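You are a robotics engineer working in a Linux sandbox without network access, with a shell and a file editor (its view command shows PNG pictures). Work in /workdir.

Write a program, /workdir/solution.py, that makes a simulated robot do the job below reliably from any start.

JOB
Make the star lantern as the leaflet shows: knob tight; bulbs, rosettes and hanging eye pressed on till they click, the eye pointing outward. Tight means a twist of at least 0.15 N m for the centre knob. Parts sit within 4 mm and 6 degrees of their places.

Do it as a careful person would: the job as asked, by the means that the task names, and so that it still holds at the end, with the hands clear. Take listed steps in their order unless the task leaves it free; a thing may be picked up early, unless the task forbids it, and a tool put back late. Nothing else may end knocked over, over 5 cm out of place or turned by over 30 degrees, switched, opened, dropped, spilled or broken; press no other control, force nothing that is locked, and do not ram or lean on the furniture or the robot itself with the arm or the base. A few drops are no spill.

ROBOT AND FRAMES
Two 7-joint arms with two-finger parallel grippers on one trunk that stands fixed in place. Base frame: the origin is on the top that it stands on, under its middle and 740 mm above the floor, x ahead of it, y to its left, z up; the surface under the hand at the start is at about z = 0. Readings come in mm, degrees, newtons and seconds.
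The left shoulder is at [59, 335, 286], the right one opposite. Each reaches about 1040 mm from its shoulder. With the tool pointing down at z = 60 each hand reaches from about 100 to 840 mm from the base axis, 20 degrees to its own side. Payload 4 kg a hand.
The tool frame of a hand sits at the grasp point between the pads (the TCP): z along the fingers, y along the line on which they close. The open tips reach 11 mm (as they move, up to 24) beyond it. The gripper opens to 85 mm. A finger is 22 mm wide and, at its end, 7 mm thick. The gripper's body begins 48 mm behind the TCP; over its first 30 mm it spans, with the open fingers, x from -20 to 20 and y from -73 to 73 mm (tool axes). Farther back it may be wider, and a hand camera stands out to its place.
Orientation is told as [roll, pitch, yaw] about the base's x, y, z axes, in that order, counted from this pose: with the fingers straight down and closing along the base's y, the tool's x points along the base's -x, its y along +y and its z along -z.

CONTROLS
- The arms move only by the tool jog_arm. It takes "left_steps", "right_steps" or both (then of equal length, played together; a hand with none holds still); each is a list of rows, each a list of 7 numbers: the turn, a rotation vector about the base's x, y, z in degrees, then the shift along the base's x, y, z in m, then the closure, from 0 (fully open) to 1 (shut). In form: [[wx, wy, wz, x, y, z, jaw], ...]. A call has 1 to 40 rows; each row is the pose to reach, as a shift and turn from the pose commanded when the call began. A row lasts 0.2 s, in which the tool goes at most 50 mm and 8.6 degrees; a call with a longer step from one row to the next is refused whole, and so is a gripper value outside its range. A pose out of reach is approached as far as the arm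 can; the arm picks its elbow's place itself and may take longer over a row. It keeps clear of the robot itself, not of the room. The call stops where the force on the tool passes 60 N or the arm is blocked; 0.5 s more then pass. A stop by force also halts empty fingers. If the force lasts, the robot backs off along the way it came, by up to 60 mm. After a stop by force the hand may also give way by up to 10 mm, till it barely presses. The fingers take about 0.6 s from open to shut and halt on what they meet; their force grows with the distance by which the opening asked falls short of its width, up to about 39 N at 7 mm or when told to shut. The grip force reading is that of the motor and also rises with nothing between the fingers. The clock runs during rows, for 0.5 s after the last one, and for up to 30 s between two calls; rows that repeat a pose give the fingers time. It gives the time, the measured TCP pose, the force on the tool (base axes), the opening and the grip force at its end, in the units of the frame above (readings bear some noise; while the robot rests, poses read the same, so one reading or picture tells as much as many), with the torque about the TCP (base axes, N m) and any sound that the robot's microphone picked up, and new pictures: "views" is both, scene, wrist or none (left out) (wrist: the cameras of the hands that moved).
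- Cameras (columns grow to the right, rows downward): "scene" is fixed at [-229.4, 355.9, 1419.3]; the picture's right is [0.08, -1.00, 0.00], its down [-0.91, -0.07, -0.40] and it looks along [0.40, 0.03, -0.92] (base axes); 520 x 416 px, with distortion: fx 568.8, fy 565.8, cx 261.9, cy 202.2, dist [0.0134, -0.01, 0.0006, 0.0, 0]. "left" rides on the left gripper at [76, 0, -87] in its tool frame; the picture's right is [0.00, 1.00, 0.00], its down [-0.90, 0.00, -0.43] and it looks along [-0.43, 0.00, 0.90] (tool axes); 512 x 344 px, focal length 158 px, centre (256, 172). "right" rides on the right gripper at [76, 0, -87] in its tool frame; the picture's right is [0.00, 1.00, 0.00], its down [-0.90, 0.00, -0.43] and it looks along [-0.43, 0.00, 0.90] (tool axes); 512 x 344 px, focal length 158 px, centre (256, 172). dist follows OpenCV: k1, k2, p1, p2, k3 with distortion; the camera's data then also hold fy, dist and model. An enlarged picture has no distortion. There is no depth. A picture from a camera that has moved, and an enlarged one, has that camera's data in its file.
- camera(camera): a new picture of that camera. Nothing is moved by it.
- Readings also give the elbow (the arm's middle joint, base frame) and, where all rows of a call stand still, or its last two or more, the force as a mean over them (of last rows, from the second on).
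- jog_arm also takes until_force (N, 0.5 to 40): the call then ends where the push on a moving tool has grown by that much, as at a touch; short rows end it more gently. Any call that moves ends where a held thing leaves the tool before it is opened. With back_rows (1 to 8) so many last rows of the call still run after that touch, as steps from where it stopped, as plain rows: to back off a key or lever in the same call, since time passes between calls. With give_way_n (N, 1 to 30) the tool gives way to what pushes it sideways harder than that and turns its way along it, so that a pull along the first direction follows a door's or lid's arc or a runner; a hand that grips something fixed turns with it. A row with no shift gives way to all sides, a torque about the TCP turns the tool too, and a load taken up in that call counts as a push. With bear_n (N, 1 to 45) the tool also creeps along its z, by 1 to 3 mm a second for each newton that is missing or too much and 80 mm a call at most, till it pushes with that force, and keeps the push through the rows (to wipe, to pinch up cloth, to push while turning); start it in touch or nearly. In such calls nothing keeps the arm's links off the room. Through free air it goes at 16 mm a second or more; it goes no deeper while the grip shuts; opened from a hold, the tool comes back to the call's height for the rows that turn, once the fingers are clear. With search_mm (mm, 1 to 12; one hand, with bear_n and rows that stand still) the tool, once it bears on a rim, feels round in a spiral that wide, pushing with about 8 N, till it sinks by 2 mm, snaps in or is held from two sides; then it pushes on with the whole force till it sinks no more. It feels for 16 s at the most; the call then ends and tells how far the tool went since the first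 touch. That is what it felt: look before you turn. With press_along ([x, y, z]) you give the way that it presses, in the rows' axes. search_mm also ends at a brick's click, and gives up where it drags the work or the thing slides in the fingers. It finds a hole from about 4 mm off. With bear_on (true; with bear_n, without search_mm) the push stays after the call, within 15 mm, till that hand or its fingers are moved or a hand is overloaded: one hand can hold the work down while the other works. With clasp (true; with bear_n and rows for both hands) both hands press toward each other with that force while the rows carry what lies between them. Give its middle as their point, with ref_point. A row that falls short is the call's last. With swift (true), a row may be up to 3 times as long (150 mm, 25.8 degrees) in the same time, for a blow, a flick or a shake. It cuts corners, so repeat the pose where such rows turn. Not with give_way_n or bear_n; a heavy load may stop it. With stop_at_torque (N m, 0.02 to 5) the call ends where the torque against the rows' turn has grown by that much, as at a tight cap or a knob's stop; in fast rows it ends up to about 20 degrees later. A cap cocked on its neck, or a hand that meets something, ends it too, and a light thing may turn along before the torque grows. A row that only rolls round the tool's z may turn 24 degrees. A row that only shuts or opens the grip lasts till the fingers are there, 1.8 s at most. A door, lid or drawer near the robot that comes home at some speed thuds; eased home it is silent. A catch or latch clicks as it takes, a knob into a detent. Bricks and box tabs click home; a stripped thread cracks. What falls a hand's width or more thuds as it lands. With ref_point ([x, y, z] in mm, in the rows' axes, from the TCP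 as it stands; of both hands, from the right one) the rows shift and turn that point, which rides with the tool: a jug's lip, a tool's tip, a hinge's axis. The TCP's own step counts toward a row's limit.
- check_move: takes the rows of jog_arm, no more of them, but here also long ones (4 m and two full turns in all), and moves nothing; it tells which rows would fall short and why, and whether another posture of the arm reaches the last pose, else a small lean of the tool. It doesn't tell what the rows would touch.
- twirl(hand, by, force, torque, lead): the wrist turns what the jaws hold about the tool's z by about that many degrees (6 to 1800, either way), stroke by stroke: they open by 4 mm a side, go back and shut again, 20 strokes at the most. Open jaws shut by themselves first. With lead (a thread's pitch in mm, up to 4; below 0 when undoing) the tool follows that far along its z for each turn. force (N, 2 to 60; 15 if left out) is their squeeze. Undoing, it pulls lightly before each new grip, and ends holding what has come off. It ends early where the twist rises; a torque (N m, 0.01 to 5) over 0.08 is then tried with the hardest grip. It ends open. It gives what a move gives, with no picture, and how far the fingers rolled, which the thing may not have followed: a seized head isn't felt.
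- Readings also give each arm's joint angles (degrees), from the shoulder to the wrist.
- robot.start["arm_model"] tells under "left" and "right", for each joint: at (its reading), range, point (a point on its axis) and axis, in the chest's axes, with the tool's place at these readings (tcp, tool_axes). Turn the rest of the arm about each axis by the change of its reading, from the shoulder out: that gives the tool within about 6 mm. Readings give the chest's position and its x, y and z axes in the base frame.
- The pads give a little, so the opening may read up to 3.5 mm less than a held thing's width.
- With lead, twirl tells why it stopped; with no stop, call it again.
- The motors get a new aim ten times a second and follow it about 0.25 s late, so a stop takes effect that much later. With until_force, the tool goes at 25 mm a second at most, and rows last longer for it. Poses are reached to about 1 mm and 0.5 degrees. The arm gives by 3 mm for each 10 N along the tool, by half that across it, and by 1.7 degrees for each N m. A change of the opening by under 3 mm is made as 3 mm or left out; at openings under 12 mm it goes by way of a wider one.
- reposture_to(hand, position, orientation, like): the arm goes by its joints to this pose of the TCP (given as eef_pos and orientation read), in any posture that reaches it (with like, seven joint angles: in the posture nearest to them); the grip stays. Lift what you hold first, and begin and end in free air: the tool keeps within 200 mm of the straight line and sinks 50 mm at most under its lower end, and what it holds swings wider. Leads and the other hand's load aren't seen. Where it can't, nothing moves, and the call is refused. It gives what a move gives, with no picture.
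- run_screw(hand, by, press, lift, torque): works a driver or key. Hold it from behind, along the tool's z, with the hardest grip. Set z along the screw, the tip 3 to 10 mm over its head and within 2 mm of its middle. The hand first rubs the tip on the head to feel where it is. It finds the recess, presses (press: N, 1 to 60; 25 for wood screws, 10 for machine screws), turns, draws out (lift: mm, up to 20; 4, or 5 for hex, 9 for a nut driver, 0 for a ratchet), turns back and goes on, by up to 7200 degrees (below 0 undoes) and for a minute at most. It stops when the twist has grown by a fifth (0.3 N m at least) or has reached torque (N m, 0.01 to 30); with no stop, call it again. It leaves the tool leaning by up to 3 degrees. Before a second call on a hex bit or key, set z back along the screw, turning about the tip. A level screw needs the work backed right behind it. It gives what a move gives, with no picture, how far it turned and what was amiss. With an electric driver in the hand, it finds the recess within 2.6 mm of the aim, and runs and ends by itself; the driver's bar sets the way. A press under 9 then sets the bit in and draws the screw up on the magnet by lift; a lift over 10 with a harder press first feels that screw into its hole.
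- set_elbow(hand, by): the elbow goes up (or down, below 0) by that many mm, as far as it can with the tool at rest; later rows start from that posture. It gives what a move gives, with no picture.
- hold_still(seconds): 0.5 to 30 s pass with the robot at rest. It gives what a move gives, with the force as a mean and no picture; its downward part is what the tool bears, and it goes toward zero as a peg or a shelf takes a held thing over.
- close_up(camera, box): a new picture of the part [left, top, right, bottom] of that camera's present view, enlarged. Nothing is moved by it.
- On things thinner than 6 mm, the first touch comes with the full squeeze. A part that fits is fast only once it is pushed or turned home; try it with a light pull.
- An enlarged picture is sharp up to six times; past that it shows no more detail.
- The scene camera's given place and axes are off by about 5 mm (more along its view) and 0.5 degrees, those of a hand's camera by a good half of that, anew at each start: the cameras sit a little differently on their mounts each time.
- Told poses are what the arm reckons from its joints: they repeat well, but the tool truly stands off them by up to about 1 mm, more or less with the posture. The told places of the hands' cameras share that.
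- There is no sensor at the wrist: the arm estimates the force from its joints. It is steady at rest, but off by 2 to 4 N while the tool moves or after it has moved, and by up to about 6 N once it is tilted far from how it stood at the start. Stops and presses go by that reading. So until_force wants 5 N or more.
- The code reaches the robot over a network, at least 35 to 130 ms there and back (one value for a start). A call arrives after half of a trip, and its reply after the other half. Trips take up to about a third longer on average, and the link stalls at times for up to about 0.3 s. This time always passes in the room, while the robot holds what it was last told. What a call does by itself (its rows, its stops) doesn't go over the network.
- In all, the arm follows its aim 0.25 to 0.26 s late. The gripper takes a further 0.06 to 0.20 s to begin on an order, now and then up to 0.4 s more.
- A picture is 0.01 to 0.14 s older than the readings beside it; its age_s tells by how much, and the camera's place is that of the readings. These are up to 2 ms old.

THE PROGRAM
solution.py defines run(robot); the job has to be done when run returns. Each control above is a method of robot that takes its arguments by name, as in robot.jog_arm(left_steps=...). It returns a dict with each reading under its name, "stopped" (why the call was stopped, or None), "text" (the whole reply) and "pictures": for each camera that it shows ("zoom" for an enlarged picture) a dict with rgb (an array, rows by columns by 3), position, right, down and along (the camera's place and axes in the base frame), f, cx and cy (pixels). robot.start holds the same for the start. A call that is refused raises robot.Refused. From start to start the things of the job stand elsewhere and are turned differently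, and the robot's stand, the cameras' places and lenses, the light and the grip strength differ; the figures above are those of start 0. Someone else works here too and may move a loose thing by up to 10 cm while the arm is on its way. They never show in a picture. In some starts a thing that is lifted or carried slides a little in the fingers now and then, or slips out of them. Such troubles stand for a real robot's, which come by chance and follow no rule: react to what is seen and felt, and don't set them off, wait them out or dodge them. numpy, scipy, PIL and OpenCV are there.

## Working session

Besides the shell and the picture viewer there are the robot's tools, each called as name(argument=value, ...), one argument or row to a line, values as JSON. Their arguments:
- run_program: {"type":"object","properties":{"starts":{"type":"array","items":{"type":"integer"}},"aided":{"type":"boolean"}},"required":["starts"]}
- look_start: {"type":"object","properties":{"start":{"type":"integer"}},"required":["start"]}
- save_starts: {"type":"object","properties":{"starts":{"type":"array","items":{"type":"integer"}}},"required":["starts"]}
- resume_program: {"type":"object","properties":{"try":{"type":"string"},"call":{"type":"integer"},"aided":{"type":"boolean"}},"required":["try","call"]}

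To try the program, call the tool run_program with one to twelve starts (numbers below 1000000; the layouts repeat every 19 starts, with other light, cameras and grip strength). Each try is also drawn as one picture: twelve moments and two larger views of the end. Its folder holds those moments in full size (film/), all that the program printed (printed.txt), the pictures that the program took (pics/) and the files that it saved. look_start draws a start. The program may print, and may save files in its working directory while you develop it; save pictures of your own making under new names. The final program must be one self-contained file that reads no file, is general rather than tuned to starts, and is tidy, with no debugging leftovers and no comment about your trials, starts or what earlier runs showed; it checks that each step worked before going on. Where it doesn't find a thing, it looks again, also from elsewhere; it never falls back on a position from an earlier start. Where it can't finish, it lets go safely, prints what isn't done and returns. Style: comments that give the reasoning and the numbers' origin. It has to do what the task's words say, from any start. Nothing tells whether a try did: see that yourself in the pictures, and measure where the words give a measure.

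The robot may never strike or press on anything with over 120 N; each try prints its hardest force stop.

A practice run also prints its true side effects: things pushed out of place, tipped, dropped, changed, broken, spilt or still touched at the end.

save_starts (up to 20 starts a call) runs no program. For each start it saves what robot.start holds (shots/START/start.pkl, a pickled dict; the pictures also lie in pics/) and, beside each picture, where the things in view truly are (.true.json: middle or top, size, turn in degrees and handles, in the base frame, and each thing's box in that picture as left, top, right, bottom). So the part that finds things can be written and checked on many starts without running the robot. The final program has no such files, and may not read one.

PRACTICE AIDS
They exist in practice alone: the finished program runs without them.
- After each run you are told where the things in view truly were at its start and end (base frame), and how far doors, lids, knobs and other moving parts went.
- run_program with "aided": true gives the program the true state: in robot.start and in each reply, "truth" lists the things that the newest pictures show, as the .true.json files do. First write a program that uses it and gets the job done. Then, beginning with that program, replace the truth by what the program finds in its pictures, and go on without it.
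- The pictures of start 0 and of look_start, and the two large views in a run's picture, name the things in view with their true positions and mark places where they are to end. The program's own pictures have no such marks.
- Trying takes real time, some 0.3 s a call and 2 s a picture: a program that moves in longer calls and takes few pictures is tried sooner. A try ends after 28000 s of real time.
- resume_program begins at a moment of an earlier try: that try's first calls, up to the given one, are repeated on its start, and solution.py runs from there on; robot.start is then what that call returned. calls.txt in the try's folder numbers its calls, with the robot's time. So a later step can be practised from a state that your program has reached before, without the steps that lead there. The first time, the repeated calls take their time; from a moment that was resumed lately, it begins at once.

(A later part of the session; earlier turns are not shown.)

run_program(
  starts=[134,135,136,137,138,139,140,141,142,143,144,145],
  aided=true,
)

```text
start 134: the program ran to its end; ended at 2634 s after 1790 calls; force stops 0; side effects: none; picture: runs/026_start134/film.png
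truly, at the start (base frame, mm): yellow star point middle [146.0, 133.0, 11.0], turned -61.0 degrees; red star point middle [660.0, 274.0, 11.0], turned 82.0 degrees; green star point middle [536.0, 346.0, 11.0], turned -78.0 degrees; green star point middle [310.0, 217.0, 11.0], turned -102.0 degrees; red star point middle [374.0, 350.0, 11.0], turned -171.0 degrees; centre flower middle [442.0, -271.0, 7.0], turned 83.0 degrees; fairy bulb middle [475.0, -375.0, 9.0], turned 91.0 degrees; fairy bulb middle [245.0, -426.0, 9.0], turned 110.0 degrees; fairy bulb middle [399.0, -354.0, 9.0], turned 177.0 degrees; white rosette middle [183.0, -281.0, 11.0], turned 83.0 degrees; white rosette middle [459.0, -460.0, 11.0], turned -10.0 degrees; white rosette middle [259.0, -278.0, 11.0], turned -92.0 degrees; white rosette middle [609.0, -291.0, 11.0], turned 78.0 degrees; white rosette middle [390.0, -420.0, 11.0], turned -13.0 degrees; centre knob middle [600.0, -388.0, 10.0], turned 78.0 degrees; hanging eye middle [546.0, -372.0, 8.0], turned -19.0 degrees
truly, at the end (base frame, mm): yellow star point middle [480.0, -9.0, 18.0], turned 3.0 degrees; red star point middle [428.0, -88.0, 18.0], turned -69.0 degrees; green star point middle [336.0, -62.0, 18.0], turned -142.0 degrees; green star point middle [333.0, 32.0, 18.0], turned 146.0 degrees; red star point middle [421.0, 65.0, 19.0], turned 74.0 degrees; centre flower middle [400.0, -13.0, 23.0], turned 128.0 degrees; fairy bulb middle [352.0, -50.0, 26.0], turned -31.0 degrees; fairy bulb middle [460.0, -10.0, 26.0], turned -162.0 degrees; fairy bulb middle [420.0, -69.0, 26.0], turned 19.0 degrees; fairy bulb middle [350.0, 21.0, 26.0], turned 8.0 degrees; fairy bulb middle [416.0, 45.0, 26.0], turned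 -180.0 degrees; white rosette middle [360.0, -153.0, 19.0], turned 105.0 degrees; white rosette middle [514.0, 78.0, 19.0], turned 39.0 degrees; white rosette middle [254.0, -19.0, 19.0], turned 180.0 degrees; white rosette middle [521.0, -94.0, 19.0], turned 40.0 degrees; centre knob middle [400.0, -13.0, 39.0], turned 69.0 degrees

start 135: the program ran to its end; ended at 2755 s after 1844 calls; force stops 0; side effects: none; picture: runs/026_start135/film.png
truly, at the start (base frame, mm): yellow star point middle [212.0, 167.0, 11.0], turned -95.0 degrees; red star point middle [470.0, 161.0, 11.0], turned -76.0 degrees; green star point middle [470.0, 322.0, 11.0], turned 0.0 degrees; green star point middle [370.0, 158.0, 11.0], turned -90.0 degrees; red star point middle [330.0, 302.0, 11.0], turned -108.0 degrees; centre flower middle [477.0, -316.0, 7.0], turned -101.0 degrees; fairy bulb middle [381.0, -461.0, 9.0], turned 162.0 degrees; fairy bulb middle [435.0, -412.0, 9.0], turned -115.0 degrees; fairy bulb middle [218.0, -314.0, 9.0], turned 144.0 degrees; fairy bulb middle [531.0, -412.0, 9.0], turned 52.0 degrees; fairy bulb middle [179.0, -510.0, 9.0], turned -118.0 degrees; white rosette middle [377.0, -516.0, 11.0], turned -41.0 degrees; white rosette middle [392.0, -307.0, 11.0], turned 152.0 degrees; white rosette middle [154.0, -430.0, 11.0], turned 136.0 degrees; white rosette middle [447.0, -500.0, 11.0], turned 138.0 degrees; white rosette middle [638.0, -440.0, 11.0], turned 39.0 degrees
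truly, at the end (base frame, mm): yellow star point middle [418.0, -89.0, 18.0], turned 4.0 degrees; red star point middle [360.0, -16.0, 19.0], turned 74.0 degrees; green star point middle [271.0, -47.0, 18.0], turned 145.0 degrees; green star point middle [273.0, -141.0, 18.0], turned -142.0 degrees; red star point middle [363.0, -169.0, 18.0], turned -71.0 degrees; centre flower middle [337.0, -93.0, 23.0], turned -17.0 degrees; fairy bulb middle [288.0, -59.0, 26.0], turned 145.0 degrees; fairy bulb middle [354.0, -35.0, 26.0], turned 129.0 degrees; fairy bulb middle [290.0, -129.0, 26.0], turned -76.0 degrees; fairy bulb middle [397.0, -91.0, 26.0], turned -179.0 degrees; fairy bulb middle [357.0, -149.0, 26.0], turned -70.0 degrees; white rosette middle [453.0, -3.0, 19.0], turned 69.0 degrees; white rosette middle [288.0, 45.0, 19.0], turned -137.0 degrees; white rosette middle [191.0, -97.0, 19.0], turned 17.0 degrees; white rosette middle [458.0, -175.0, 19.0], turned -168.0 degrees; white rosette middle [296.0, -233.0, 19.0], turned 127.0 degrees

start 136: the program ran to its end; ended at 2649 s after 1807 calls; force stops 0; side effects: none; picture: runs/026_start136/film.png
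truly, at the start (base frame, mm): yellow star point middle [115.0, 677.0, 11.0], turned 145.0 degrees; red star point middle [495.0, 733.0, 11.0], turned -88.0 degrees; green star point middle [539.0, 893.0, 11.0], turned 29.0 degrees; green star point middle [382.0, 699.0, 11.0], turned -93.0 degrees; red star point middle [326.0, 862.0, 11.0], turned -84.0 degrees; centre flower middle [471.0, 239.0, 7.0], turned -112.0 degrees; fairy bulb middle [192.0, 377.0, 9.0], turned 61.0 degrees; fairy bulb middle [196.0, 267.0, 9.0], turned 126.0 degrees; fairy bulb middle [668.0, 184.0, 9.0], turned 66.0 degrees; fairy bulb middle [273.0, 248.0, 9.0], turned 55.0 degrees; fairy bulb middle [568.0, 90.0, 9.0], turned 75.0 degrees; white rosette middle [273.0, 128.0, 11.0], turned 35.0 degrees; white rosette middle [379.0, 258.0, 11.0], turned 2.0 degrees; white rosette middle [474.0, 24.0, 11.0], turned 107.0 degrees; white rosette middle [410.0, 39.0, 11.0], turned -71.0 degrees; white rosette middle [414.0, 130.0, 11.0], turned 40.0 degrees
truly, at the end (base frame, mm): yellow star point middle [478.0, 475.0, 18.0], turned -3.0 degrees; red star point middle [427.0, 555.0, 18.0], turned 70.0 degrees; green star point middle [330.0, 435.0, 18.0], turned -147.0 degrees; green star point middle [336.0, 531.0, 18.0], turned 140.0 degrees; red star point middle [418.0, 401.0, 18.0], turned -75.0 degrees; centre flower middle [398.0, 479.0, 23.0], turned -134.0 degrees; fairy bulb middle [419.0, 535.0, 26.0], turned 39.0 degrees; fairy bulb middle [457.0, 475.0, 26.0], turned 116.0 degrees; white rosette middle [344.0, 343.0, 19.0], turned 76.0 degrees; white rosette middle [252.0, 488.0, 19.0], turned -90.0 degrees; white rosette middle [361.0, 620.0, 19.0], turned -177.0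 degrees; white rosette middle [521.0, 558.0, 19.0], turned -98.0 degrees; white rosette middle [510.0, 386.0, 19.0], turned 70.0 degrees; centre knob middle [398.0, 479.0, 39.0], turned 143.0 degrees; hanging eye middle [574.0, 468.0, 16.0], turned -94.0 degrees; purple cake cup middle [280.0, -650.0, 19.0], turned -90.0 degrees

start 137: the program ran to its end; ended at 2723 s after 1843 calls; force stops 0; side effects: none; picture: runs/026_start137/film.png
truly, at the start (base frame, mm): yellow star point middle [239.0, 222.0, 11.0], turned -79.0 degrees; red star point middle [500.0, 211.0, 11.0], turned -95.0 degrees; green star point middle [626.0, 291.0, 11.0], turned -93.0 degrees; green star point middle [405.0, 214.0, 11.0], turned -90.0 degrees; red star point middle [353.0, 355.0, 11.0], turned -77.0 degrees; centre flower middle [565.0, -275.0, 7.0], turned -90.0 degrees; fairy bulb middle [481.0, -218.0, 9.0], turned -173.0 degrees; fairy bulb middle [503.0, -286.0, 9.0], turned -94.0 degrees; fairy bulb middle [386.0, -492.0, 9.0], turned -131.0 degrees; fairy bulb middle [263.0, -486.0, 9.0], turned 75.0 degrees; fairy bulb middle [672.0, -329.0, 9.0], turned -150.0 degrees; white rosette middle [407.0, -292.0, 11.0], turned 121.0 degrees; white rosette middle [117.0, -237.0, 11.0], turned -80.0 degrees; white rosette middle [172.0, -390.0, 11.0], turned 166.0 degrees; white rosette middle [481.0, -357.0, 11.0], turned 133.0 degrees; white rosette middle [571.0, -461.0, 11.0], turned 40.0 degrees
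truly, at the end (base frame, mm): yellow star point middle [484.0, -13.0, 18.0], turned 4.0 degrees; red star point middle [433.0, -93.0, 18.0], turned -68.0 degrees; green star point middle [342.0, -71.0, 18.0], turned -140.0 degrees; green star point middle [335.0, 24.0, 19.0], turned 149.0 degrees; red star point middle [423.0, 60.0, 19.0], turned 76.0 degrees; centre flower middle [403.0, -19.0, 23.0], turned -51.0 degrees; fairy bulb middle [418.0, 39.0, 26.0], turned -88.0 degrees; fairy bulb middle [357.0, -57.0, 26.0], turned 156.0 degrees; fairy bulb middle [352.0, 13.0, 26.0], turned 147.0 degrees; fairy bulb middle [425.0, -74.0, 26.0], turned 24.0 degrees; fairy bulb middle [463.0, -15.0, 26.0], turned -176.0 degrees; white rosette middle [515.0, 75.0, 19.0], turned -120.0 degrees; white rosette middle [367.0, -160.0, 19.0], turned -107.0 degrees; white rosette middle [257.0, -28.0, 19.0], turned 123.0 degrees; white rosette middle [527.0, -97.0, 19.0], turned 159.0 degrees; white rosette middle [349.0, 117.0, 19.0], turned 122.0 degrees

start 138: the program ran to its end; ended at 2470 s after 1669 calls; force stops 0; side effects: none; picture: runs/026_start138/film.png
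truly, at the start (base frame, mm): yellow star point middle [123.0, 178.0, 11.0], turned 42.0 degrees; red star point middle [523.0, 219.0, 11.0], turned -92.0 degrees; green star point middle [447.0, 371.0, 11.0], turned 31.0 degrees; green star point middle [372.0, 199.0, 11.0], turned -95.0 degrees; red star point middle [225.0, 362.0, 11.0], turned 179.0 degrees; centre flower middle [581.0, -281.0, 7.0], turned -84.0 degrees; fairy bulb middle [267.0, -350.0, 9.0], turned 163.0 degrees; fairy bulb middle [216.0, -446.0, 9.0], turned 147.0 degrees; fairy bulb middle [660.0, -481.0, 9.0], turned 57.0 degrees; fairy bulb middle [356.0, -481.0, 8.0], turned -66.0 degrees; fairy bulb middle [439.0, -468.0, 9.0], turned -75.0 degrees; white rosette middle [461.0, -305.0, 11.0], turned -80.0 degrees; white rosette middle [457.0, -232.0, 11.0], turned -128.0 degrees; white rosette middle [446.0, -399.0, 11.0], turned -116.0 degrees; white rosette middle [737.0, -348.0, 11.0], turned 170.0 degrees; white rosette middle [184.0, -271.0, 11.0], turned -124.0 degrees
truly, at the end (base frame, mm): yellow star point middle [468.0, -54.0, 18.0], turned 3.0 degrees; red star point middle [409.0, 21.0, 18.0], turned 75.0 degrees; green star point middle [321.0, -13.0, 18.0], turned 148.0 degrees; green star point middle [324.0, -107.0, 18.0], turned -142.0 degrees; red star point middle [415.0, -133.0, 18.0], turned -70.0 degrees; centre flower middle [387.0, -57.0, 23.0], turned 95.0 degrees; fairy bulb middle [340.0, -94.0, 26.0], turned -48.0 degrees; fairy bulb middle [408.0, -114.0, 26.0], turned -70.0 degrees; fairy bulb middle [448.0, -55.0, 26.0], turned -49.0 degrees; fairy bulb middle [338.0, -24.0, 26.0], turned -49.0 degrees; fairy bulb middle [404.0, 0.0, 26.0],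 turned 1.0 degrees; white rosette middle [337.0, 80.0, 19.0], turned -23.0 degrees; white rosette middle [509.0, -139.0, 19.0], turned -120.0 degrees; white rosette middle [503.0, 33.0, 19.0], turned -65.0 degrees; white rosette middle [348.0, -198.0, 19.0], turned -33.0 degrees; white rosette middle [242.0, -63.0, 19.0], turned -100.0 degrees

start 139: the program ran to its end; ended at 2910 s after 1973 calls; force stops 0; side effects: none; picture: runs/026_start139/film.png
truly, at the start (base frame, mm): yellow star point middle [187.0, 157.0, 11.0], turned 101.0 degrees; red star point middle [458.0, 152.0, 11.0], turned -82.0 degrees; green star point middle [519.0, 327.0, 11.0], turned 31.0 degrees; green star point middle [333.0, 178.0, 11.0], turned -92.0 degrees; red star point middle [203.0, 325.0, 11.0], turned 159.0 degrees; centre flower middle [478.0, -313.0, 7.0], turned -60.0 degrees; fairy bulb middle [371.0, -329.0, 9.0], turned 97.0 degrees; fairy bulb middle [343.0, -413.0, 9.0], turned 157.0 degrees; fairy bulb middle [121.0, -211.0, 9.0], turned 89.0 degrees; fairy bulb middle [580.0, -453.0, 9.0], turned 31.0 degrees; fairy bulb middle [234.0, -435.0, 9.0], turned 91.0 degrees; white rosette middle [155.0, -300.0, 11.0], turned -140.0 degrees; white rosette middle [612.0, -374.0, 11.0], turned -20.0 degrees; white rosette middle [664.0, -452.0, 11.0], turned -98.0 degrees; white rosette middle [414.0, -441.0, 11.0], turned -139.0 degrees; centre knob middle [433.0, -525.0, 10.0], turned 151.0 degrees
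truly, at the end (base frame, mm): yellow star point middle [431.0, -64.0, 18.0], turned -3.0 degrees; red star point middle [372.0, -137.0, 18.0], turned -74.0 degrees; green star point middle [287.0, -10.0, 18.0], turned 142.0 degrees; green star point middle [283.0, -105.0, 18.0], turned -146.0 degrees; red star point middle [379.0, 16.0, 19.0], turned 68.0 degrees; centre flower middle [350.0, -60.0, 23.0], turned -129.0 degrees; fairy bulb middle [410.0, -63.0, 26.0], turned 128.0 degrees; fairy bulb middle [366.0, -118.0, 26.0], turned -61.0 degrees; fairy bulb middle [371.0, -4.0, 26.0], turned 111.0 degrees; fairy bulb middle [303.0, -22.0, 26.0], turned 143.0 degrees; fairy bulb middle [300.0, -93.0, 26.0], turned -43.0 degrees; white rosette middle [204.0, -53.0, 19.0], turned -129.0 degrees; white rosette middle [311.0, 81.0, 19.0], turned 99.0 degrees; white rosette middle [464.0, -151.0, 19.0], turned -27.0 degrees; white rosette middle [299.0, -197.0, 19.0], turned 17.0 degrees; white rosette middle [472.0, 21.0, 19.0], turned -73.0 degrees

start 140: the program ran to its end; ended at 2962 s after 1935 calls; force stops 0; side effects: none; picture: runs/026_start140/film.png
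truly, at the start (base frame, mm): yellow star point middle [181.0, 244.0, 11.0], turned -107.0 degrees; red star point middle [547.0, 241.0, 11.0], turned 6.0 degrees; green star point middle [607.0, 375.0, 11.0], turned -82.0 degrees; green star point middle [386.0, 206.0, 11.0], turned -80.0 degrees; red star point middle [406.0, 352.0, 11.0], turned -80.0 degrees; centre flower middle [551.0, -245.0, 7.0], turned -94.0 degrees; fairy bulb middle [197.0, -417.0, 9.0], turned 77.0 degrees; fairy bulb middle [694.0, -279.0, 9.0], turned -110.0 degrees; fairy bulb middle [174.0, -37.0, 9.0], turned -14.0 degrees; fairy bulb middle [432.0, -353.0, 9.0], turned -103.0 degrees; fairy bulb middle [380.0, -413.0, 9.0], turned 74.0 degrees; white rosette middle [149.0, -282.0, 11.0], turned 179.0 degrees; white rosette middle [571.0, -363.0, 11.0], turned -32.0 degrees; white rosette middle [444.0, -479.0, 11.0], turned -124.0 degrees; white rosette middle [434.0, -253.0, 11.0], turned 137.0 degrees; white rosette middle [482.0, -412.0, 11.0], turned 20.0 degrees
truly, at the end (base frame, mm): yellow star point middle [470.0, -28.0, 18.0], turned -3.0 degrees; red star point middle [409.0, -101.0, 18.0], turned -76.0 degrees; green star point middle [321.0, -66.0, 18.0], turned -148.0 degrees; green star point middle [328.0, 29.0, 18.0], turned 140.0 degrees; red star point middle [418.0, 53.0, 19.0], turned 70.0 degrees; centre flower middle [390.0, -23.0, 23.0], turned 15.0 degrees; fairy bulb middle [343.0, 15.0, 26.0], turned 24.0 degrees; fairy bulb middle [412.0, 33.0, 26.0], turned 83.0 degrees; fairy bulb middle [449.0, -27.0, 26.0], turned -49.0 degrees; fairy bulb middle [404.0, -81.0, 26.0], turned -150.0 degrees; fairy bulb middle [339.0, -55.0, 26.0], turned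 167.0 degrees; white rosette middle [244.0, -13.0, 19.0], turned 112.0 degrees; white rosette middle [353.0, 119.0, 19.0], turned 28.0 degrees; white rosette middle [502.0, -116.0, 19.0], turned -89.0 degrees; white rosette middle [335.0, -159.0, 19.0], turned 160.0 degrees; white rosette middle [513.0, 55.0, 19.0], turned 82.0 degrees

start 141: the program ran to its end; ended at 2519 s after 1671 calls; force stops 0; side effects: none; picture: runs/026_start141/film.png
truly, at the start (base frame, mm): yellow star point middle [158.0, 523.0, 11.0], turned 176.0 degrees; red star point middle [510.0, 504.0, 11.0], turned -83.0 degrees; green star point middle [560.0, 662.0, 11.0], turned 17.0 degrees; green star point middle [405.0, 509.0, 11.0], turned -85.0 degrees; red star point middle [291.0, 652.0, 11.0], turned 89.0 degrees; centre flower middle [509.0, 17.0, 7.0], turned 104.0 degrees; fairy bulb middle [247.0, 78.0, 9.0], turned -141.0 degrees; fairy bulb middle [401.0, 43.0, 9.0], turned 96.0 degrees; fairy bulb middle [173.0, -171.0, 9.0], turned 164.0 degrees; fairy bulb middle [582.0, -95.0, 9.0], turned -179.0 degrees; fairy bulb middle [243.0, -13.0, 9.0], turned -156.0 degrees; white rosette middle [142.0, 0.0, 11.0], turned -155.0 degrees; white rosette middle [258.0, -101.0, 11.0], turned -79.0 degrees; white rosette middle [515.0, -79.0, 11.0], turned 160.0 degrees; white rosette middle [630.0, -15.0, 11.0], turned -180.0 degrees; white rosette middle [585.0, -135.0, 11.0], turned -23.0 degrees
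truly, at the end (base frame, mm): yellow star point middle [431.0, 280.0, 18.0], turned -3.0 degrees; red star point middle [370.0, 206.0, 18.0], turned -76.0 degrees; green star point middle [283.0, 240.0, 18.0], turned -146.0 degrees; green star point middle [288.0, 336.0, 18.0], turned 141.0 degrees; red star point middle [379.0, 360.0, 19.0], turned 69.0 degrees; centre flower middle [350.0, 285.0, 23.0], turned 124.0 degrees; fairy bulb middle [371.0, 340.0, 26.0], turned 70.0 degrees; fairy bulb middle [410.0, 281.0, 26.0], turned -81.0 degrees; fairy bulb middle [366.0, 226.0, 26.0], turned -30.0 degrees; white rosette middle [204.0, 291.0, 19.0], turned 127.0 degrees; white rosette middle [472.0, 364.0, 19.0], turned -162.0 degrees; white rosette middle [464.0, 193.0, 19.0], turned -71.0 degrees; white rosette middle [311.0, 425.0, 19.0], turned -84.0 degrees; centre knob middle [350.0, 284.0, 39.0], turned -148.0 degrees; hanging eye middle [526.0, 254.0, 11.0], turned -1.0 degrees; purple cake cup middle [275.0, -770.0, 19.0], turned 51.0 degrees

start 142: the program ran to its end; ended at 2937 s after 1968 calls; force stops 0; side effects: none; picture: runs/026_start142/film.png
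truly, at the start (base frame, mm): yellow star point middle [275.0, 198.0, 11.0], turned 165.0 degrees; red star point middle [598.0, 228.0, 11.0], turned -2.0 degrees; green star point middle [562.0, 360.0, 11.0], turned -42.0 degrees; green star point middle [407.0, 200.0, 11.0], turned -85.0 degrees; red star point middle [283.0, 392.0, 11.0], turned 7.0 degrees; centre flower middle [696.0, -350.0, 7.0], turned -70.0 degrees; fairy bulb middle [450.0, -347.0, 9.0], turned -2.0 degrees; fairy bulb middle [191.0, -371.0, 9.0], turned -23.0 degrees; fairy bulb middle [218.0, -428.0, 9.0], turned -135.0 degrees; fairy bulb middle [279.0, -462.0, 9.0], turned 47.0 degrees; fairy bulb middle [180.0, -165.0, 9.0], turned -101.0 degrees; white rosette middle [443.0, -274.0, 11.0], turned -158.0 degrees; white rosette middle [526.0, -463.0, 11.0], turned -124.0 degrees; white rosette middle [541.0, -332.0, 11.0], turned 173.0 degrees; white rosette middle [388.0, -420.0, 11.0], turned -7.0 degrees; white rosette middle [457.0, -415.0, 11.0], turned 118.0 degrees
truly, at the end (base frame, mm): yellow star point middle [473.0, -43.0, 18.0], turned 0.0 degrees; red star point middle [418.0, 34.0, 18.0], turned 72.0 degrees; green star point middle [328.0, 5.0, 18.0], turned 144.0 degrees; green star point middle [326.0, -89.0, 18.0], turned -145.0 degrees; red star point middle [417.0, -119.0, 18.0], turned -72.0 degrees; centre flower middle [392.0, -42.0, 23.0], turned -55.0 degrees; fairy bulb middle [411.0, 14.0, 26.0], turned -5.0 degrees; fairy bulb middle [410.0, -100.0, 26.0], turned 147.0 degrees; fairy bulb middle [344.0, -77.0, 26.0], turned -144.0 degrees; fairy bulb middle [344.0, -7.0, 26.0], turned -19.0 degrees; fairy bulb middle [452.0, -43.0, 26.0], turned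 -16.0 degrees; white rosette middle [348.0, 97.0, 19.0], turned -104.0 degrees; white rosette middle [246.0, -41.0, 19.0], turned -106.0 degrees; white rosette middle [346.0, -181.0, 19.0], turned -161.0 degrees; white rosette middle [510.0, -129.0, 19.0], turned 43.0 degrees; white rosette middle [511.0, 42.0, 19.0], turned -72.0 degrees

start 143: the program ran to its end; ended at 3045 s after 1922 calls; force stops 0; side effects: none; picture: runs/026_start143/film.png
truly, at the start (base frame, mm): yellow star point middle [166.0, 175.0, 11.0], turned 89.0 degrees; red star point middle [497.0, 248.0, 11.0], turned -91.0 degrees; green star point middle [477.0, 400.0, 11.0], turned -177.0 degrees; green star point middle [383.0, 204.0, 11.0], turned -97.0 degrees; red star point middle [217.0, 326.0, 11.0], turned 7.0 degrees; centre flower middle [533.0, -256.0, 7.0], turned 92.0 degrees; fairy bulb middle [615.0, -418.0, 9.0], turned 121.0 degrees; fairy bulb middle [129.0, -405.0, 9.0], turned -91.0 degrees; fairy bulb middle [649.0, -332.0, 9.0], turned -110.0 degrees; fairy bulb middle [205.0, -195.0, 9.0], turned 88.0 degrees; fairy bulb middle [237.0, -258.0, 9.0], turned -111.0 degrees; white rosette middle [412.0, -296.0, 11.0], turned -103.0 degrees; white rosette middle [440.0, -233.0, 11.0], turned 83.0 degrees; white rosette middle [146.0, -242.0, 11.0], turned -69.0 degrees; white rosette middle [508.0, -410.0, 11.0], turned 2.0 degrees; white rosette middle [571.0, -341.0, 11.0], turned 95.0 degrees
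truly, at the end (base frame, mm): yellow star point middle [476.0, -22.0, 18.0], turned -1.0 degrees; red star point middle [422.0, 56.0, 19.0], turned 71.0 degrees; green star point middle [332.0, 28.0, 18.0], turned 144.0 degrees; green star point middle [329.0, -66.0, 18.0], turned -146.0 degrees; red star point middle [418.0, -98.0, 18.0], turned -74.0 degrees; centre flower middle [396.0, -20.0, 23.0], turned 160.0 degrees; fairy bulb middle [456.0, -22.0, 26.0], turned -2.0 degrees; fairy bulb middle [413.0, -78.0, 26.0], turned -81.0 degrees; fairy bulb middle [348.0, 16.0, 26.0], turned -115.0 degrees; fairy bulb middle [416.0, 36.0, 26.0], turned -141.0 degrees; fairy bulb middle [346.0, -54.0, 26.0], turned -147.0 degrees; white rosette middle [354.0, 120.0, 19.0], turned -117.0 degrees; white rosette middle [511.0, -109.0, 19.0], turned 92.0 degrees; white rosette middle [250.0, -16.0, 19.0], turned -130.0 degrees; white rosette middle [516.0, 62.0, 19.0], turned -61.0 degrees; white rosette middle [347.0, -158.0, 19.0], turned 134.0 degrees

start 144: the program ran to its end; ended at 3621 s after 2418 calls; force stops 0; side effects: none; picture: runs/026_start144/film.png
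truly, at the start (base frame, mm): yellow star point middle [257.0, 231.0, 11.0], turned 14.0 degrees; red star point middle [519.0, 199.0, 11.0], turned -86.0 degrees; green star point middle [466.0, 361.0, 11.0], turned -84.0 degrees; green star point middle [393.0, 197.0, 11.0], turned -92.0 degrees; red star point middle [250.0, 351.0, 11.0], turned -165.0 degrees; centre flower middle [568.0, -250.0, 7.0], turned -91.0 degrees; fairy bulb middle [205.0, -212.0, 9.0], turned 55.0 degrees; fairy bulb middle [648.0, -484.0, 9.0], turned -21.0 degrees; fairy bulb middle [462.0, -324.0, 9.0], turned -120.0 degrees; fairy bulb middle [605.0, -320.0, 9.0], turned -1.0 degrees; fairy bulb middle [220.0, -290.0, 9.0], turned 105.0 degrees; white rosette middle [254.0, -443.0, 11.0], turned -93.0 degrees; white rosette middle [678.0, -245.0, 11.0], turned -36.0 degrees; white rosette middle [614.0, -388.0, 11.0], turned 109.0 degrees; white rosette middle [392.0, -300.0, 11.0], turned 175.0 degrees; white rosette middle [462.0, -260.0, 11.0], turned -93.0 degrees
truly, at the end (base frame, mm): yellow star point middle [428.0, -36.0, 18.0], turned -3.0 degrees; red star point middle [367.0, -109.0, 18.0], turned -76.0 degrees; green star point middle [279.0, -73.0, 18.0], turned -148.0 degrees; green star point middle [287.0, 22.0, 18.0], turned 139.0 degrees; red star point middle [380.0, 44.0, 18.0], turned 66.0 degrees; centre flower middle [348.0, -30.0, 23.0], turned 47.0 degrees; fairy bulb middle [302.0, 9.0, 26.0], turned 90.0 degrees; fairy bulb middle [361.0, -89.0, 26.0], turned 118.0 degrees; fairy bulb middle [371.0, 25.0, 26.0], turned 99.0 degrees; fairy bulb middle [464.0, 170.0, 9.0], turned 55.0 degrees; fairy bulb middle [407.0, -35.0, 26.0], turned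 -127.0 degrees; white rosette middle [291.0, -165.0, 19.0], turned -41.0 degrees; white rosette middle [202.0, -18.0, 19.0], turned 70.0 degrees; white rosette middle [314.0, 112.0, 19.0], turned 170.0 degrees; white rosette middle [472.0, 46.0, 19.0], turned -123.0 degrees; white rosette middle [458.0, -125.0, 19.0], turned -74.0 degrees

start 145: the program ran to its end; ended at 2987 s after 2056 calls; force stops 0; side effects: none; picture: runs/026_start145/film.png
truly, at the start (base frame, mm): yellow star point middle [218.0, 212.0, 11.0], turned 155.0 degrees; red star point middle [635.0, 271.0, 11.0], turned -35.0 degrees; green star point middle [501.0, 366.0, 11.0], turned -84.0 degrees; green star point middle [401.0, 206.0, 11.0], turned -98.0 degrees; red star point middle [367.0, 352.0, 11.0], turned -102.0 degrees; centre flower middle [606.0, -348.0, 7.0], turned 97.0 degrees; fairy bulb middle [410.0, -324.0, 9.0], turned -58.0 degrees; fairy bulb middle [396.0, -375.0, 9.0], turned -41.0 degrees; fairy bulb middle [465.0, -331.0, 9.0], turned -24.0 degrees; fairy bulb middle [592.0, -454.0, 9.0], turned 29.0 degrees; fairy bulb middle [359.0, -245.0, 9.0], turned 65.0 degrees; white rosette middle [223.0, -249.0, 11.0], turned -70.0 degrees; white rosette middle [409.0, -431.0, 11.0], turned 169.0 degrees; white rosette middle [230.0, -408.0, 11.0], turned 156.0 degrees; white rosette middle [555.0, -236.0, 11.0], turned -30.0 degrees; white rosette middle [459.0, -261.0, 11.0], turned 76.0 degrees
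truly, at the end (base frame, mm): yellow star point middle [467.0, -46.0, 18.0], turned -3.0 degrees; red star point middle [406.0, -119.0, 18.0], turned -76.0 degrees; green star point middle [324.0, 11.0, 18.0], turned 141.0 degrees; green star point middle [318.0, -84.0, 18.0], turned -148.0 degrees; red star point middle [416.0, 34.0, 19.0], turned 68.0 degrees; centre flower middle [386.0, -41.0, 23.0], turned 158.0 degrees; fairy bulb middle [408.0, 15.0, 26.0], turned -83.0 degrees; fairy bulb middle [401.0, -99.0, 26.0], turned 148.0 degrees; fairy bulb middle [340.0, -3.0, 26.0], turned -38.0 degrees; fairy bulb middle [446.0, -45.0, 26.0], turned -131.0 degrees; fairy bulb middle [336.0, -73.0, 26.0], turned 106.0 degrees; white rosette middle [241.0, -32.0, 19.0], turned -113.0 degrees; white rosette middle [509.0, 38.0, 19.0], turned -89.0 degrees; white rosette middle [333.0, -177.0, 19.0], turned -149.0 degrees; white rosette middle [349.0, 100.0, 19.0], turned 37.0 degrees; white rosette middle [499.0, -134.0, 19.0], turned 81.0 degrees
```

```bash
cd /workdir; for s in $(seq 134 145); do echo -n "$s: "; grep -E "RESULT|END" runs/026_start$s/log.txt | sed 's/ *RESULT //; s/frame.*//' | tr '\n' ';'; echo -n " snaps $(grep -c 'heard: snap' runs/026_start$s/log.txt)"; echo; done; grep -h "no click" runs/026_*/log.txt
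```

```text
134: green point ok 67;bulb ok 117;bulb ok 198;flower ok 87;rosette ok 80;eye ok 167;END 18 c1787 t2634 ; snaps 11
135: red point ok 147;bulb ok 143;bulb ok 163;flower ok 97;knob ok 526;eye ok 141;END 18 c1838 t2754 ; snaps 11
136: yellow point ok 113;bulb ok 154;bulb ok 138;flower ok 101;knob ok 393;rosette ok 124;eye ok 152;END 18 c1806 t2649 ; snaps 11
137: bulb ok 164;bulb ok 175;flower ok 110;knob ok 382;rosette ok 101;rosette ok 274;END 18 c1840 t2724 ; snaps 11
138: bulb ok 137;flower ok 93;knob ok 391;rosette ok 56;eye ok 272;END 18 c1667 t2470 ; snaps 11
139: red point ok 98;green point ok 89;green point ok 189;bulb ok 109;bulb ok 210;flower ok 97;knob ok 333;rosette ok 108;rosette ok 122;eye ok 174;END 18 c1971 t2910 ; snaps 11
140: green point ok 97;bulb ok 125;bulb ok 200;bulb ok 171;flower ok 101;knob ok 456;eye ok 204;END 18 c1932 t2962 ; snaps 11
141: green point ok 115;bulb ok 138;bulb ok 119;knob ok 331;rosette ok 112;eye GAVEUP 220;END 18 c1671 t2519 ; snaps 10
142: red point ok 90;bulb ok 139;flower ok 169;knob ok 399;rosette ok 101;rosette ok 156;END 18 c1961 t2937 ; snaps 11
143: bulb ok 168;bulb ok 116;knob ok 380;rosette ok 97;rosette ok 100;eye GAVEUP 333;END 18 c1920 t3045 ; snaps 10
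144: yellow point ok 100;red point ok 110;bulb ok 148;bulb ok 172;bulb ok 218;bulb GAVEUP 345;flower ok 110;knob ok 455;rosette ok 87;END 18 c2417 t3621 ; snaps 10
145: red point ok 92;red point ok 115;green point ok 158;bulb ok 143;flower ok 87;rosette ok 157;rosette ok 147;eye ok 131;END 18 c2052 t2987 ; snaps 11
```

```bash
cd /workdir && W=170 ./seg 026_start141 17 "SAY|plan|ANYWAY|DROP|slide|CENTRE|RESULT|locate|stop|touch" | head -50; echo; W=170 ./seg 026_start143 17 "SAY|plan|ANYWAY|DROP|slide|CENTRE|RESULT|locate" | head -50
```

```text
 p1450 locate [ 443.6 -194.3] 0.85 [ 438.2 -191.1]
 plan 0.36 left direct | lean 0 str 0.01 intr 0.00 | lean 0 str 0.14 intr 0.00
 DROP eye [179.3 -0.6 44.1]
 SAY c1471 eye: it slipped in the fingers
 p1481 locate [533. 274.9] 0.50 [524.9 251.3]
 p1489 ANYWAY 1.43 [524.9 251.3 7.1] [526. 254.5 10.9] tilt 90 head -1 low -0.6
 plan 46.17 left RESCUE1 [429.6 72.7] tilt 20 | lean 32 str 0.01 intr 2.17 | lean 40 str 0.10 intr 0.05
 c1496 t2217 jog_a {'until_force': 8} F [0.9, 3.1, 2.9] Mz -0.01 w 51.2 0.0 row 6 (left hand): touch 
 c1497 t2218 jog_a {'until_force': 8} F [0.9, 2.3, 2.6] Mz -0.11 w 51.2 0.1 row 2 (left hand): touch 
 SAY c1498 eye: the fingers didn't get hold of it
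 p1504 locate [526.3 254.3] 0.51 [524.3 251.8]
 p1512 ANYWAY 1.47 [524.3 251.8 7.1] [526.1 254.8 11.1] tilt 90 head -1 low -0.5
 plan 46.19 right RESCUE1 [427.3 89.6] tilt 20 | lean 31 str 0.10 intr 2.17 | lean 40 str 0.03 intr 0.00
 SAY c1532 eye: the fingers didn't get hold of it
 p1549 locate [525.9 254.1] 0.51 [525. 252.1]
 p1558 ANYWAY 1.43 [525. 252.1 7.1] [525.9 255.1 11.2] tilt 90 head -1 low -0.3
 plan 46.19 right RESCUE1 [538.5 188. ] tilt 20 | lean 31 str 0.10 intr 2.17 | lean 40 str 0.07 intr 0.00
 SAY c1570 eye: the fingers didn't get hold of it
 p1579 locate [526.6 255.3] 0.51 [524.4 251.9]
 p1587 ANYWAY 1.44 [524.4 251.9 7.1] [526. 254.8 10.7] tilt 92 head -1 low -0.9
 plan 46.20 left RESCUE1 [544.7 68.8] tilt 20 | lean 33 str 0.13 intr 2.17 | lean 40 str 0.03 intr 0.00
 c1593 t2385 jog_a {'until_force': 8} F [-1.3, 1.8, 1.8] Mz -0.12 w 51.7 0.2 row 5 (left hand): touch 
 c1594 t2387 jog_a {'until_force': 8} F [1.6, 2.1, 1.1] Mz 0.02 w 51.2 0.1 row 4 (left hand): touch 
 SAY c1595 eye: the fingers didn't get hold of it
 p1601 locate [526. 254.6] 0.51 [524.9 251.8]
 p1609 ANYWAY 1.43 [524.9 251.8 7.1] [526. 254.7 11.1] tilt 90 head -1 low -0.4
 plan 46.67 left RESCUE1 [528.2 516.5] tilt 40 | lean 11 str 0.06 intr 2.17 | lean 50 str 0.10 intr 0.00
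 c1616 t2425 jog_a {'until_force': 8} F [-0.3, 0.1, -0.1] Mz 0.05 w 51.7 0.2 row 6 (left hand): touch 
 c1617 t2427 jog_a {'until_force': 8} F [-0.2, 0.5, -0.7] Mz -0.03 w 51.7 0.6 row 3 (left hand): touch 
 SAY c1618 eye: the fingers didn't get hold of it
 p1624 locate [525.9 254.7] 0.51 [524.8 251.9]
 p1632 ANYWAY 1.47 [524.8 251.9 7.1] [525.8 254.8 11.2] tilt 89 head -1 low -0.3
 plan 46.70 left RESCUE1 [543. 67.9] tilt 50 | lean 11 str 0.10 intr 2.17 | lean 40 str 0.03 intr 0.00
 c1638 t2463 jog_a {'until_force': 8} F [-0.8, -0.6, 0.2] Mz 0.1 w 51.2 0.1 row 6 (left hand): touch 
 c1639 t2464 jog_a {'until_force': 8} F [-1.0, -0.9, -0.6] Mz 0.09 w 51.2 0.5 row 3 (left hand): touch 
 SAY c1640 eye: the fingers didn't get hold of it
 p1646 locate [525.8 254.9] 0.51 [524.7 252.1]
 p1654 ANYWAY 1.44 [524.7 252.1 7.1] [525.8 254.9 11.1] tilt 90 head -1 low -0.5
 plan 47.48 left RESCUE1 [548.4 70.6] tilt 60 | lean 32 str 0.20 intr 2.17 | lean 60 str 0.10 intr 0.00
 c1662 t2505 jog_a {'until_force': 8} F [-2.3, -0.5, -0.9] Mz 0.16 w 51.2 0.2 row 5 (left hand): touch 
 c1663 t2506 jog_a {'until_force': 8} F [-2.2, -0.3, -1.3] Mz 0.18 w 51.2 0.3 row 3 (left hand): touch 
 SAY c1664 eye: the fingers didn't get hold of it
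 RESULT eye GAVEUP 220

 p1592 locate [ 409.8 -403.2] 0.95 [ 409.1 -408.6]
 plan 0.25 right direct | lean 20 str 0.00 intr 0.00 | lean 20 str 0.10 intr 0.00
 DROP eye [178.8 -0.3 43.4]
 SAY c1607 eye: it slipped in the fingers
 p1616 locate [574.4 -46.7] 0.23 [592.5 -59.4]
 p1616 locate [560.6 -85.9] 0.46 [574. -73.]
 p1625 ANYWAY 1.24 [574. -73. 7.1] [578.3 -79.3 13.9] tilt 86 head 18 low -0.2
 plan 67.19 left RESCUE1 [491.1 168.5] tilt 40 | lean 22 str 0.00 intr 2.62 | lean 50 str 0.10 intr 0.00
 SAY c1637 eye: the fingers didn't get hold of it
 p1643 locate [579.5 -79. ] 0.47 [576.2 -71.4]
 p1653 ANYWAY 1.28 [576.2 -71.4 7.1] [581.7 -78.3 11.5] tilt 92 head 17 low -0.7
 plan 89.02 right RESCUE1 [495.8 188. ] tilt 70 | lean 44 str 0.13 intr 3.00 | lean 65 str 0.14 intr 0.61
 SAY c1665 eye: the fingers didn't get hold of it
 p1671 locate [579.8 -79.2] 0.44 [575. -71.8]
 p1680 ANYWAY 1.40 [575. -71.8 7.1] [580.4 -79.3 11.5] tilt 90 head 17 low 0.0
 plan 93.47 right RESCUE1 [ 550.4 -194. ] tilt 180 | lean 46 str 0.02 intr 3.00 | lean 45 str 0.10 intr 0.15
 SAY c1688 eye: the fingers didn't get hold of it
 p1694 locate [580.2 -78.6] 0.45 [574.9 -72.4]
 p1703 ANYWAY 1.43 [574.9 -72.4 7.1] [580.5 -79.3 11.8] tilt 90 head 17 low 0.3
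 plan 95.32 left RESCUE1 [531.7 209.7] tilt 70 | lean 46 str 1.33 intr 3.00 | lean 65 str 0.13 intr 0.61
 SAY c1715 eye: the fingers didn't get hold of it
 p1721 locate [581.3 -78. ] 0.47 [580.7 -81.7]
 p1731 ANYWAY 1.43 [580.7 -81.7 7.1] [582.2 -78.3 11.5] tilt 91 head 17 low -0.1
 plan 99.24 left RESCUE1 [529.6 166. ] tilt 180 | lean 46 str 1.23 intr 3.00 | lean 45 str 0.10 intr 0.00
 slide? [1.2 6.9 0. ] part [189.9 -33.9 11.4]
 CENTRE 26.9 left True 26.3
 p1752 locate [582.2 -78.3] 0.47 [580.8 -82.3]
 p1762 ANYWAY 1.42 [580.8 -82.3 7.1] [582.4 -78.7 11.3] tilt 91 head 17 low -0.2
 plan 88.81 right RESCUE1 [ 472.5 -277.7] tilt 70 | lean 46 str 0.10 intr 3.00 | lean 65 str 0.14 intr 0.61
 slide? [1.2 6.9 0. ] part [189.3 -41.4 11.2]
 CENTRE 26.9 left True 25.5
 p1783 locate [582.4 -78.7] 0.47 [580.4 -82.3]
 p1793 ANYWAY 1.41 [580.4 -82.3 7.1] [582.4 -78.5 11.1] tilt 91 head 17 low -0.5
 plan 88.84 right RESCUE1 [495.8 188. ] tilt 70 | lean 46 str 0.10 intr 3.00 | lean 65 str 0.14 intr 0.61
 slide? [1.2 6.9 0. ] part [188.8 -43.2 11. ]
 CENTRE 26.9 left True 26.9
 p1814 locate [582.4 -78.5] 0.47 [580.4 -82.2]
 p1824 ANYWAY 1.42 [580.4 -82.2 7.1] [582.5 -78.5 11.2] tilt 91 head 17 low -0.3
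 plan 88.84 right RESCUE1 [495.8 188. ] tilt 70 | lean 46 str 0.10 intr 3.00 | lean 65 str 0.14 intr 0.61
 slide? [1.2 6.9 0. ] part [189.9 -46.8 11.2]
 CENTRE 26.9 left True 26.3
 p1844 locate [582.5 -78.5] 0.48 [580.5 -82.1]
 p1854 ANYWAY 1.42 [580.5 -82.1 7.1] [582.3 -78.7 11. ] tilt 92 head 17 low -0.5
 plan 88.74 right RESCUE1 [ 472.5 -277.7] tilt 70 | lean 44 str 0.10 intr 3.00 | lean 65 str 0.14 intr 0.61
 SAY c1866 eye: the fingers didn't get hold of it
 p1872 locate [580.6 -79.1] 0.48 [579.5 -82.1]
 p1881 ANYWAY 1.46 [579.5 -82.1 7.1] [580.5 -79.2 11.8] tilt 90 head 17 low 0.3
 plan 93.47 right RESCUE1 [ 550.4 -194. ] tilt 180 | lean 46 str 0.02 intr 3.00 | lean 45 str 0.10 intr 0.06
 SAY c1889 eye: the fingers didn't get hold of it
 p1895 locate [580.3 -78.3] 0.47 [580.4 -80.1]
```

```bash
cd /workdir && grep -n -E "^== |RESULT" runs/026_start144/log.txt | grep -B3 GAVEUP | cut -c1-100; awk '/^== /{s=$2} s>=8 && s<=9' runs/026_start144/log.txt | grep -E "^==|SAY|plan|ANYWAY|DROP|slide|CENTRE|RESULT|locate" | sed 's/  */ /g' | cut -c1-150 | tail -60
```

```text
396:== 8 bulb c936 t1411 frame [347.9 -28.2] -5.1
436:   RESULT bulb ok 218
437:== 9 bulb c1030 t1569 frame [347.7 -31. ] -5.2
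583:   RESULT bulb GAVEUP 345
== 8 bulb c812 t1238 frame [347.9 -28.2] -5.1
 p0834 locate [ 197.1 -220.1] 0.83 [ 204.1 -211.1]
 SAY c859 bulb: the arm couldn't reach
== 8 bulb c859 t1306 frame [347.9 -28.2] -5.1
 p0876 locate [ 602.9 -321.1] 0.93 [ 605.7 -318.8]
 p0885 ANYWAY 1.42 [ 605.7 -318.8 8.5] [ 605. -319. 9.2] tilt 1 head 173 low 0.9
 plan 2.28 right RELAY0 [ 500. -365.] | lean 20 str 0.00 intr 0.00 | lean 20 str 0.03 intr 0.00
 p0910 locate [ 500. -359.9] 0.92 [ 483.7 -358.5]
 p0918 ANYWAY 1.43 [ 483.7 -358.5 8.5] [ 483.8 -358.8 9.4] tilt 1 head 120 low 1.0
 plan 0.82 right direct | lean 35 str 0.10 intr 0.00 | lean 55 str 0.02 intr 0.00
 DROP bulb [-49.3 35.2 98.7]
 SAY c935 bulb: it slipped in the fingers
== 8 bulb c936 t1411 frame [347.9 -28.2] -5.1
 p0944 locate [302.1 11.6] 0.09 [283.1 31.9]
 p0944 locate [352.9 -33.6] 0.17 [348.7 -38.2]
 p0944 locate [ 199. -217.7] 0.28 [ 200. -219.3]
 p0957 ANYWAY 1.12 [ 200. -219.3 8.5] [ 204.4 -211.8 9.6] tilt 1 head 168 low 1.2
 plan 4.70 left RELAY2 [457.5 164.3] | lean 20 str 0.02 intr 0.50 | lean 20 str 0.02 intr 0.00
 p0980 locate [460.1 159.9] 0.94 [451.7 152.6]
 p0988 ANYWAY 1.59 [451.7 152.6 8.5] [451.9 152.8 8.6] tilt 1 head -149 low 0.2
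 plan 0.81 right direct | lean 55 str 0.09 intr 0.00 | lean 35 str 0.01 intr 0.00
 RESULT bulb ok 218
== 9 bulb c1030 t1569 frame [347.7 -31. ] -5.2
 p1038 locate [ 266.4 -851.2] 0.14 [ 270.9 -832.1]
 p1038 locate [ 269.3 -906.9] 0.15 [ 270.3 -919.2]
 p1038 locate [ 262.9 -830.7] 0.14 [ 271.1 -831.8]
 p1047 locate [ 266.4 -851.2] 0.40 [ 285.2 -835.9]
 p1060 ANYWAY 0.56 [ 285.2 -835.9 8.5] [ 267.3 -836.2 20.8] tilt 83 head -0 low 2.4
 p1060 locate [ 277. -900.8] 0.33 [ 281.4 -902.4]
 p1071 ANYWAY 0.62 [ 281.4 -902.4 8.5] [ 269.1 -907.4 20.5] tilt 80 head 1 low 2.1
 p1071 locate [ 273.9 -834.2] 0.39 [ 278.5 -823.6]
 p1082 ANYWAY 0.54 [ 278.5 -823.6 8.5] [ 266.7 -836.1 20.7] tilt 85 head 1 low 2.4
 p1091 locate [ 263.1 -445.6] 0.09 [ 264.2 -448.5]
 p1097 locate [ 263.1 -445.6] 0.10 [ 266.9 -437.6]
 p1103 locate [ 382.8 -294.5] 0.08 [ 385.8 -307.9]
 p1108 locate [ 382.8 -294.5] 0.08 [ 404.6 -293.2]
 p1159 locate [ 458.2 -259.7] 0.08 [ 451.9 -253.2]
 p1164 locate [ 458.2 -259.7] 0.11 [ 456.4 -246.7]
 p1181 locate [ 262.7 -853.7] 0.14 [ 271.4 -842.7]
 p1181 locate [ 263.4 -830.4] 0.14 [ 262.5 -842.8]
 p1188 locate [ 262.7 -853.7] 0.38 [ 276.2 -824.8]
 p1198 ANYWAY 0.52 [ 276.2 -824.8 8.5] [ 266.8 -836.5 20.6] tilt 87 head 1 low 2.3
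 p1198 locate [ 276.3 -837.1] 0.39 [ 278.9 -824.1]
 p1211 ANYWAY 0.55 [ 278.9 -824.1 8.5] [ 266.9 -836.4 20.8] tilt 85 head 0 low 2.5
 p1222 locate [ 387.4 -288.1] 0.09 [ 390.5 -287.1]
 p1222 locate [ 625.1 -389. ] 0.29 [ 610.6 -377.6]
 p1233 ANYWAY 0.51 [ 610.6 -377.6 8.5] [ 619.3 -386.4 13. ] tilt 40 head -180 low -1.0
 p1239 locate [ 387.4 -288.1] 0.08 [ 405.2 -293.2]
 p1246 locate [ 272.3 -921.1] 0.14 [ 267.6 -900.6]
 p1246 locate [ 273.2 -835.3] 0.16 [ 261.9 -834. ]
 p1252 locate [ 272.3 -921.1] 0.35 [ 285.3 -904.2]
 p1263 ANYWAY 0.55 [ 285.3 -904.2 8.5] [ 266.8 -906. 21.3] tilt 82 head 0 low 3.0
 p1263 locate [ 273.3 -904.3] 0.37 [ 277.3 -894. ]
 p1274 ANYWAY 0.54 [ 277.3 -894. 8.5] [ 267.2 -906.1 21.4] tilt 84 head -0 low 3.1
 p1338 locate [354.9 -31.4] 0.09 [355.4 -20.6]
 p1344 locate [354.9 -31.4] 0.17 [341.9 -10.1]
 p1344 locate [281.1 -2. ] 0.35 [278.6 0.8]
 p1354 ANYWAY 0.78 [278.6 0.8 8.5] [304.7 -11.3 24.8] tilt 7 head 77 low 16.9
 plan 20.18 left RESCUE2 [455.7 162.5] tilt 0 | lean 64 str 0.76 intr 1.26 | lean 55 str 0.13 intr 0.00
 RESULT bulb GAVEUP 345
```

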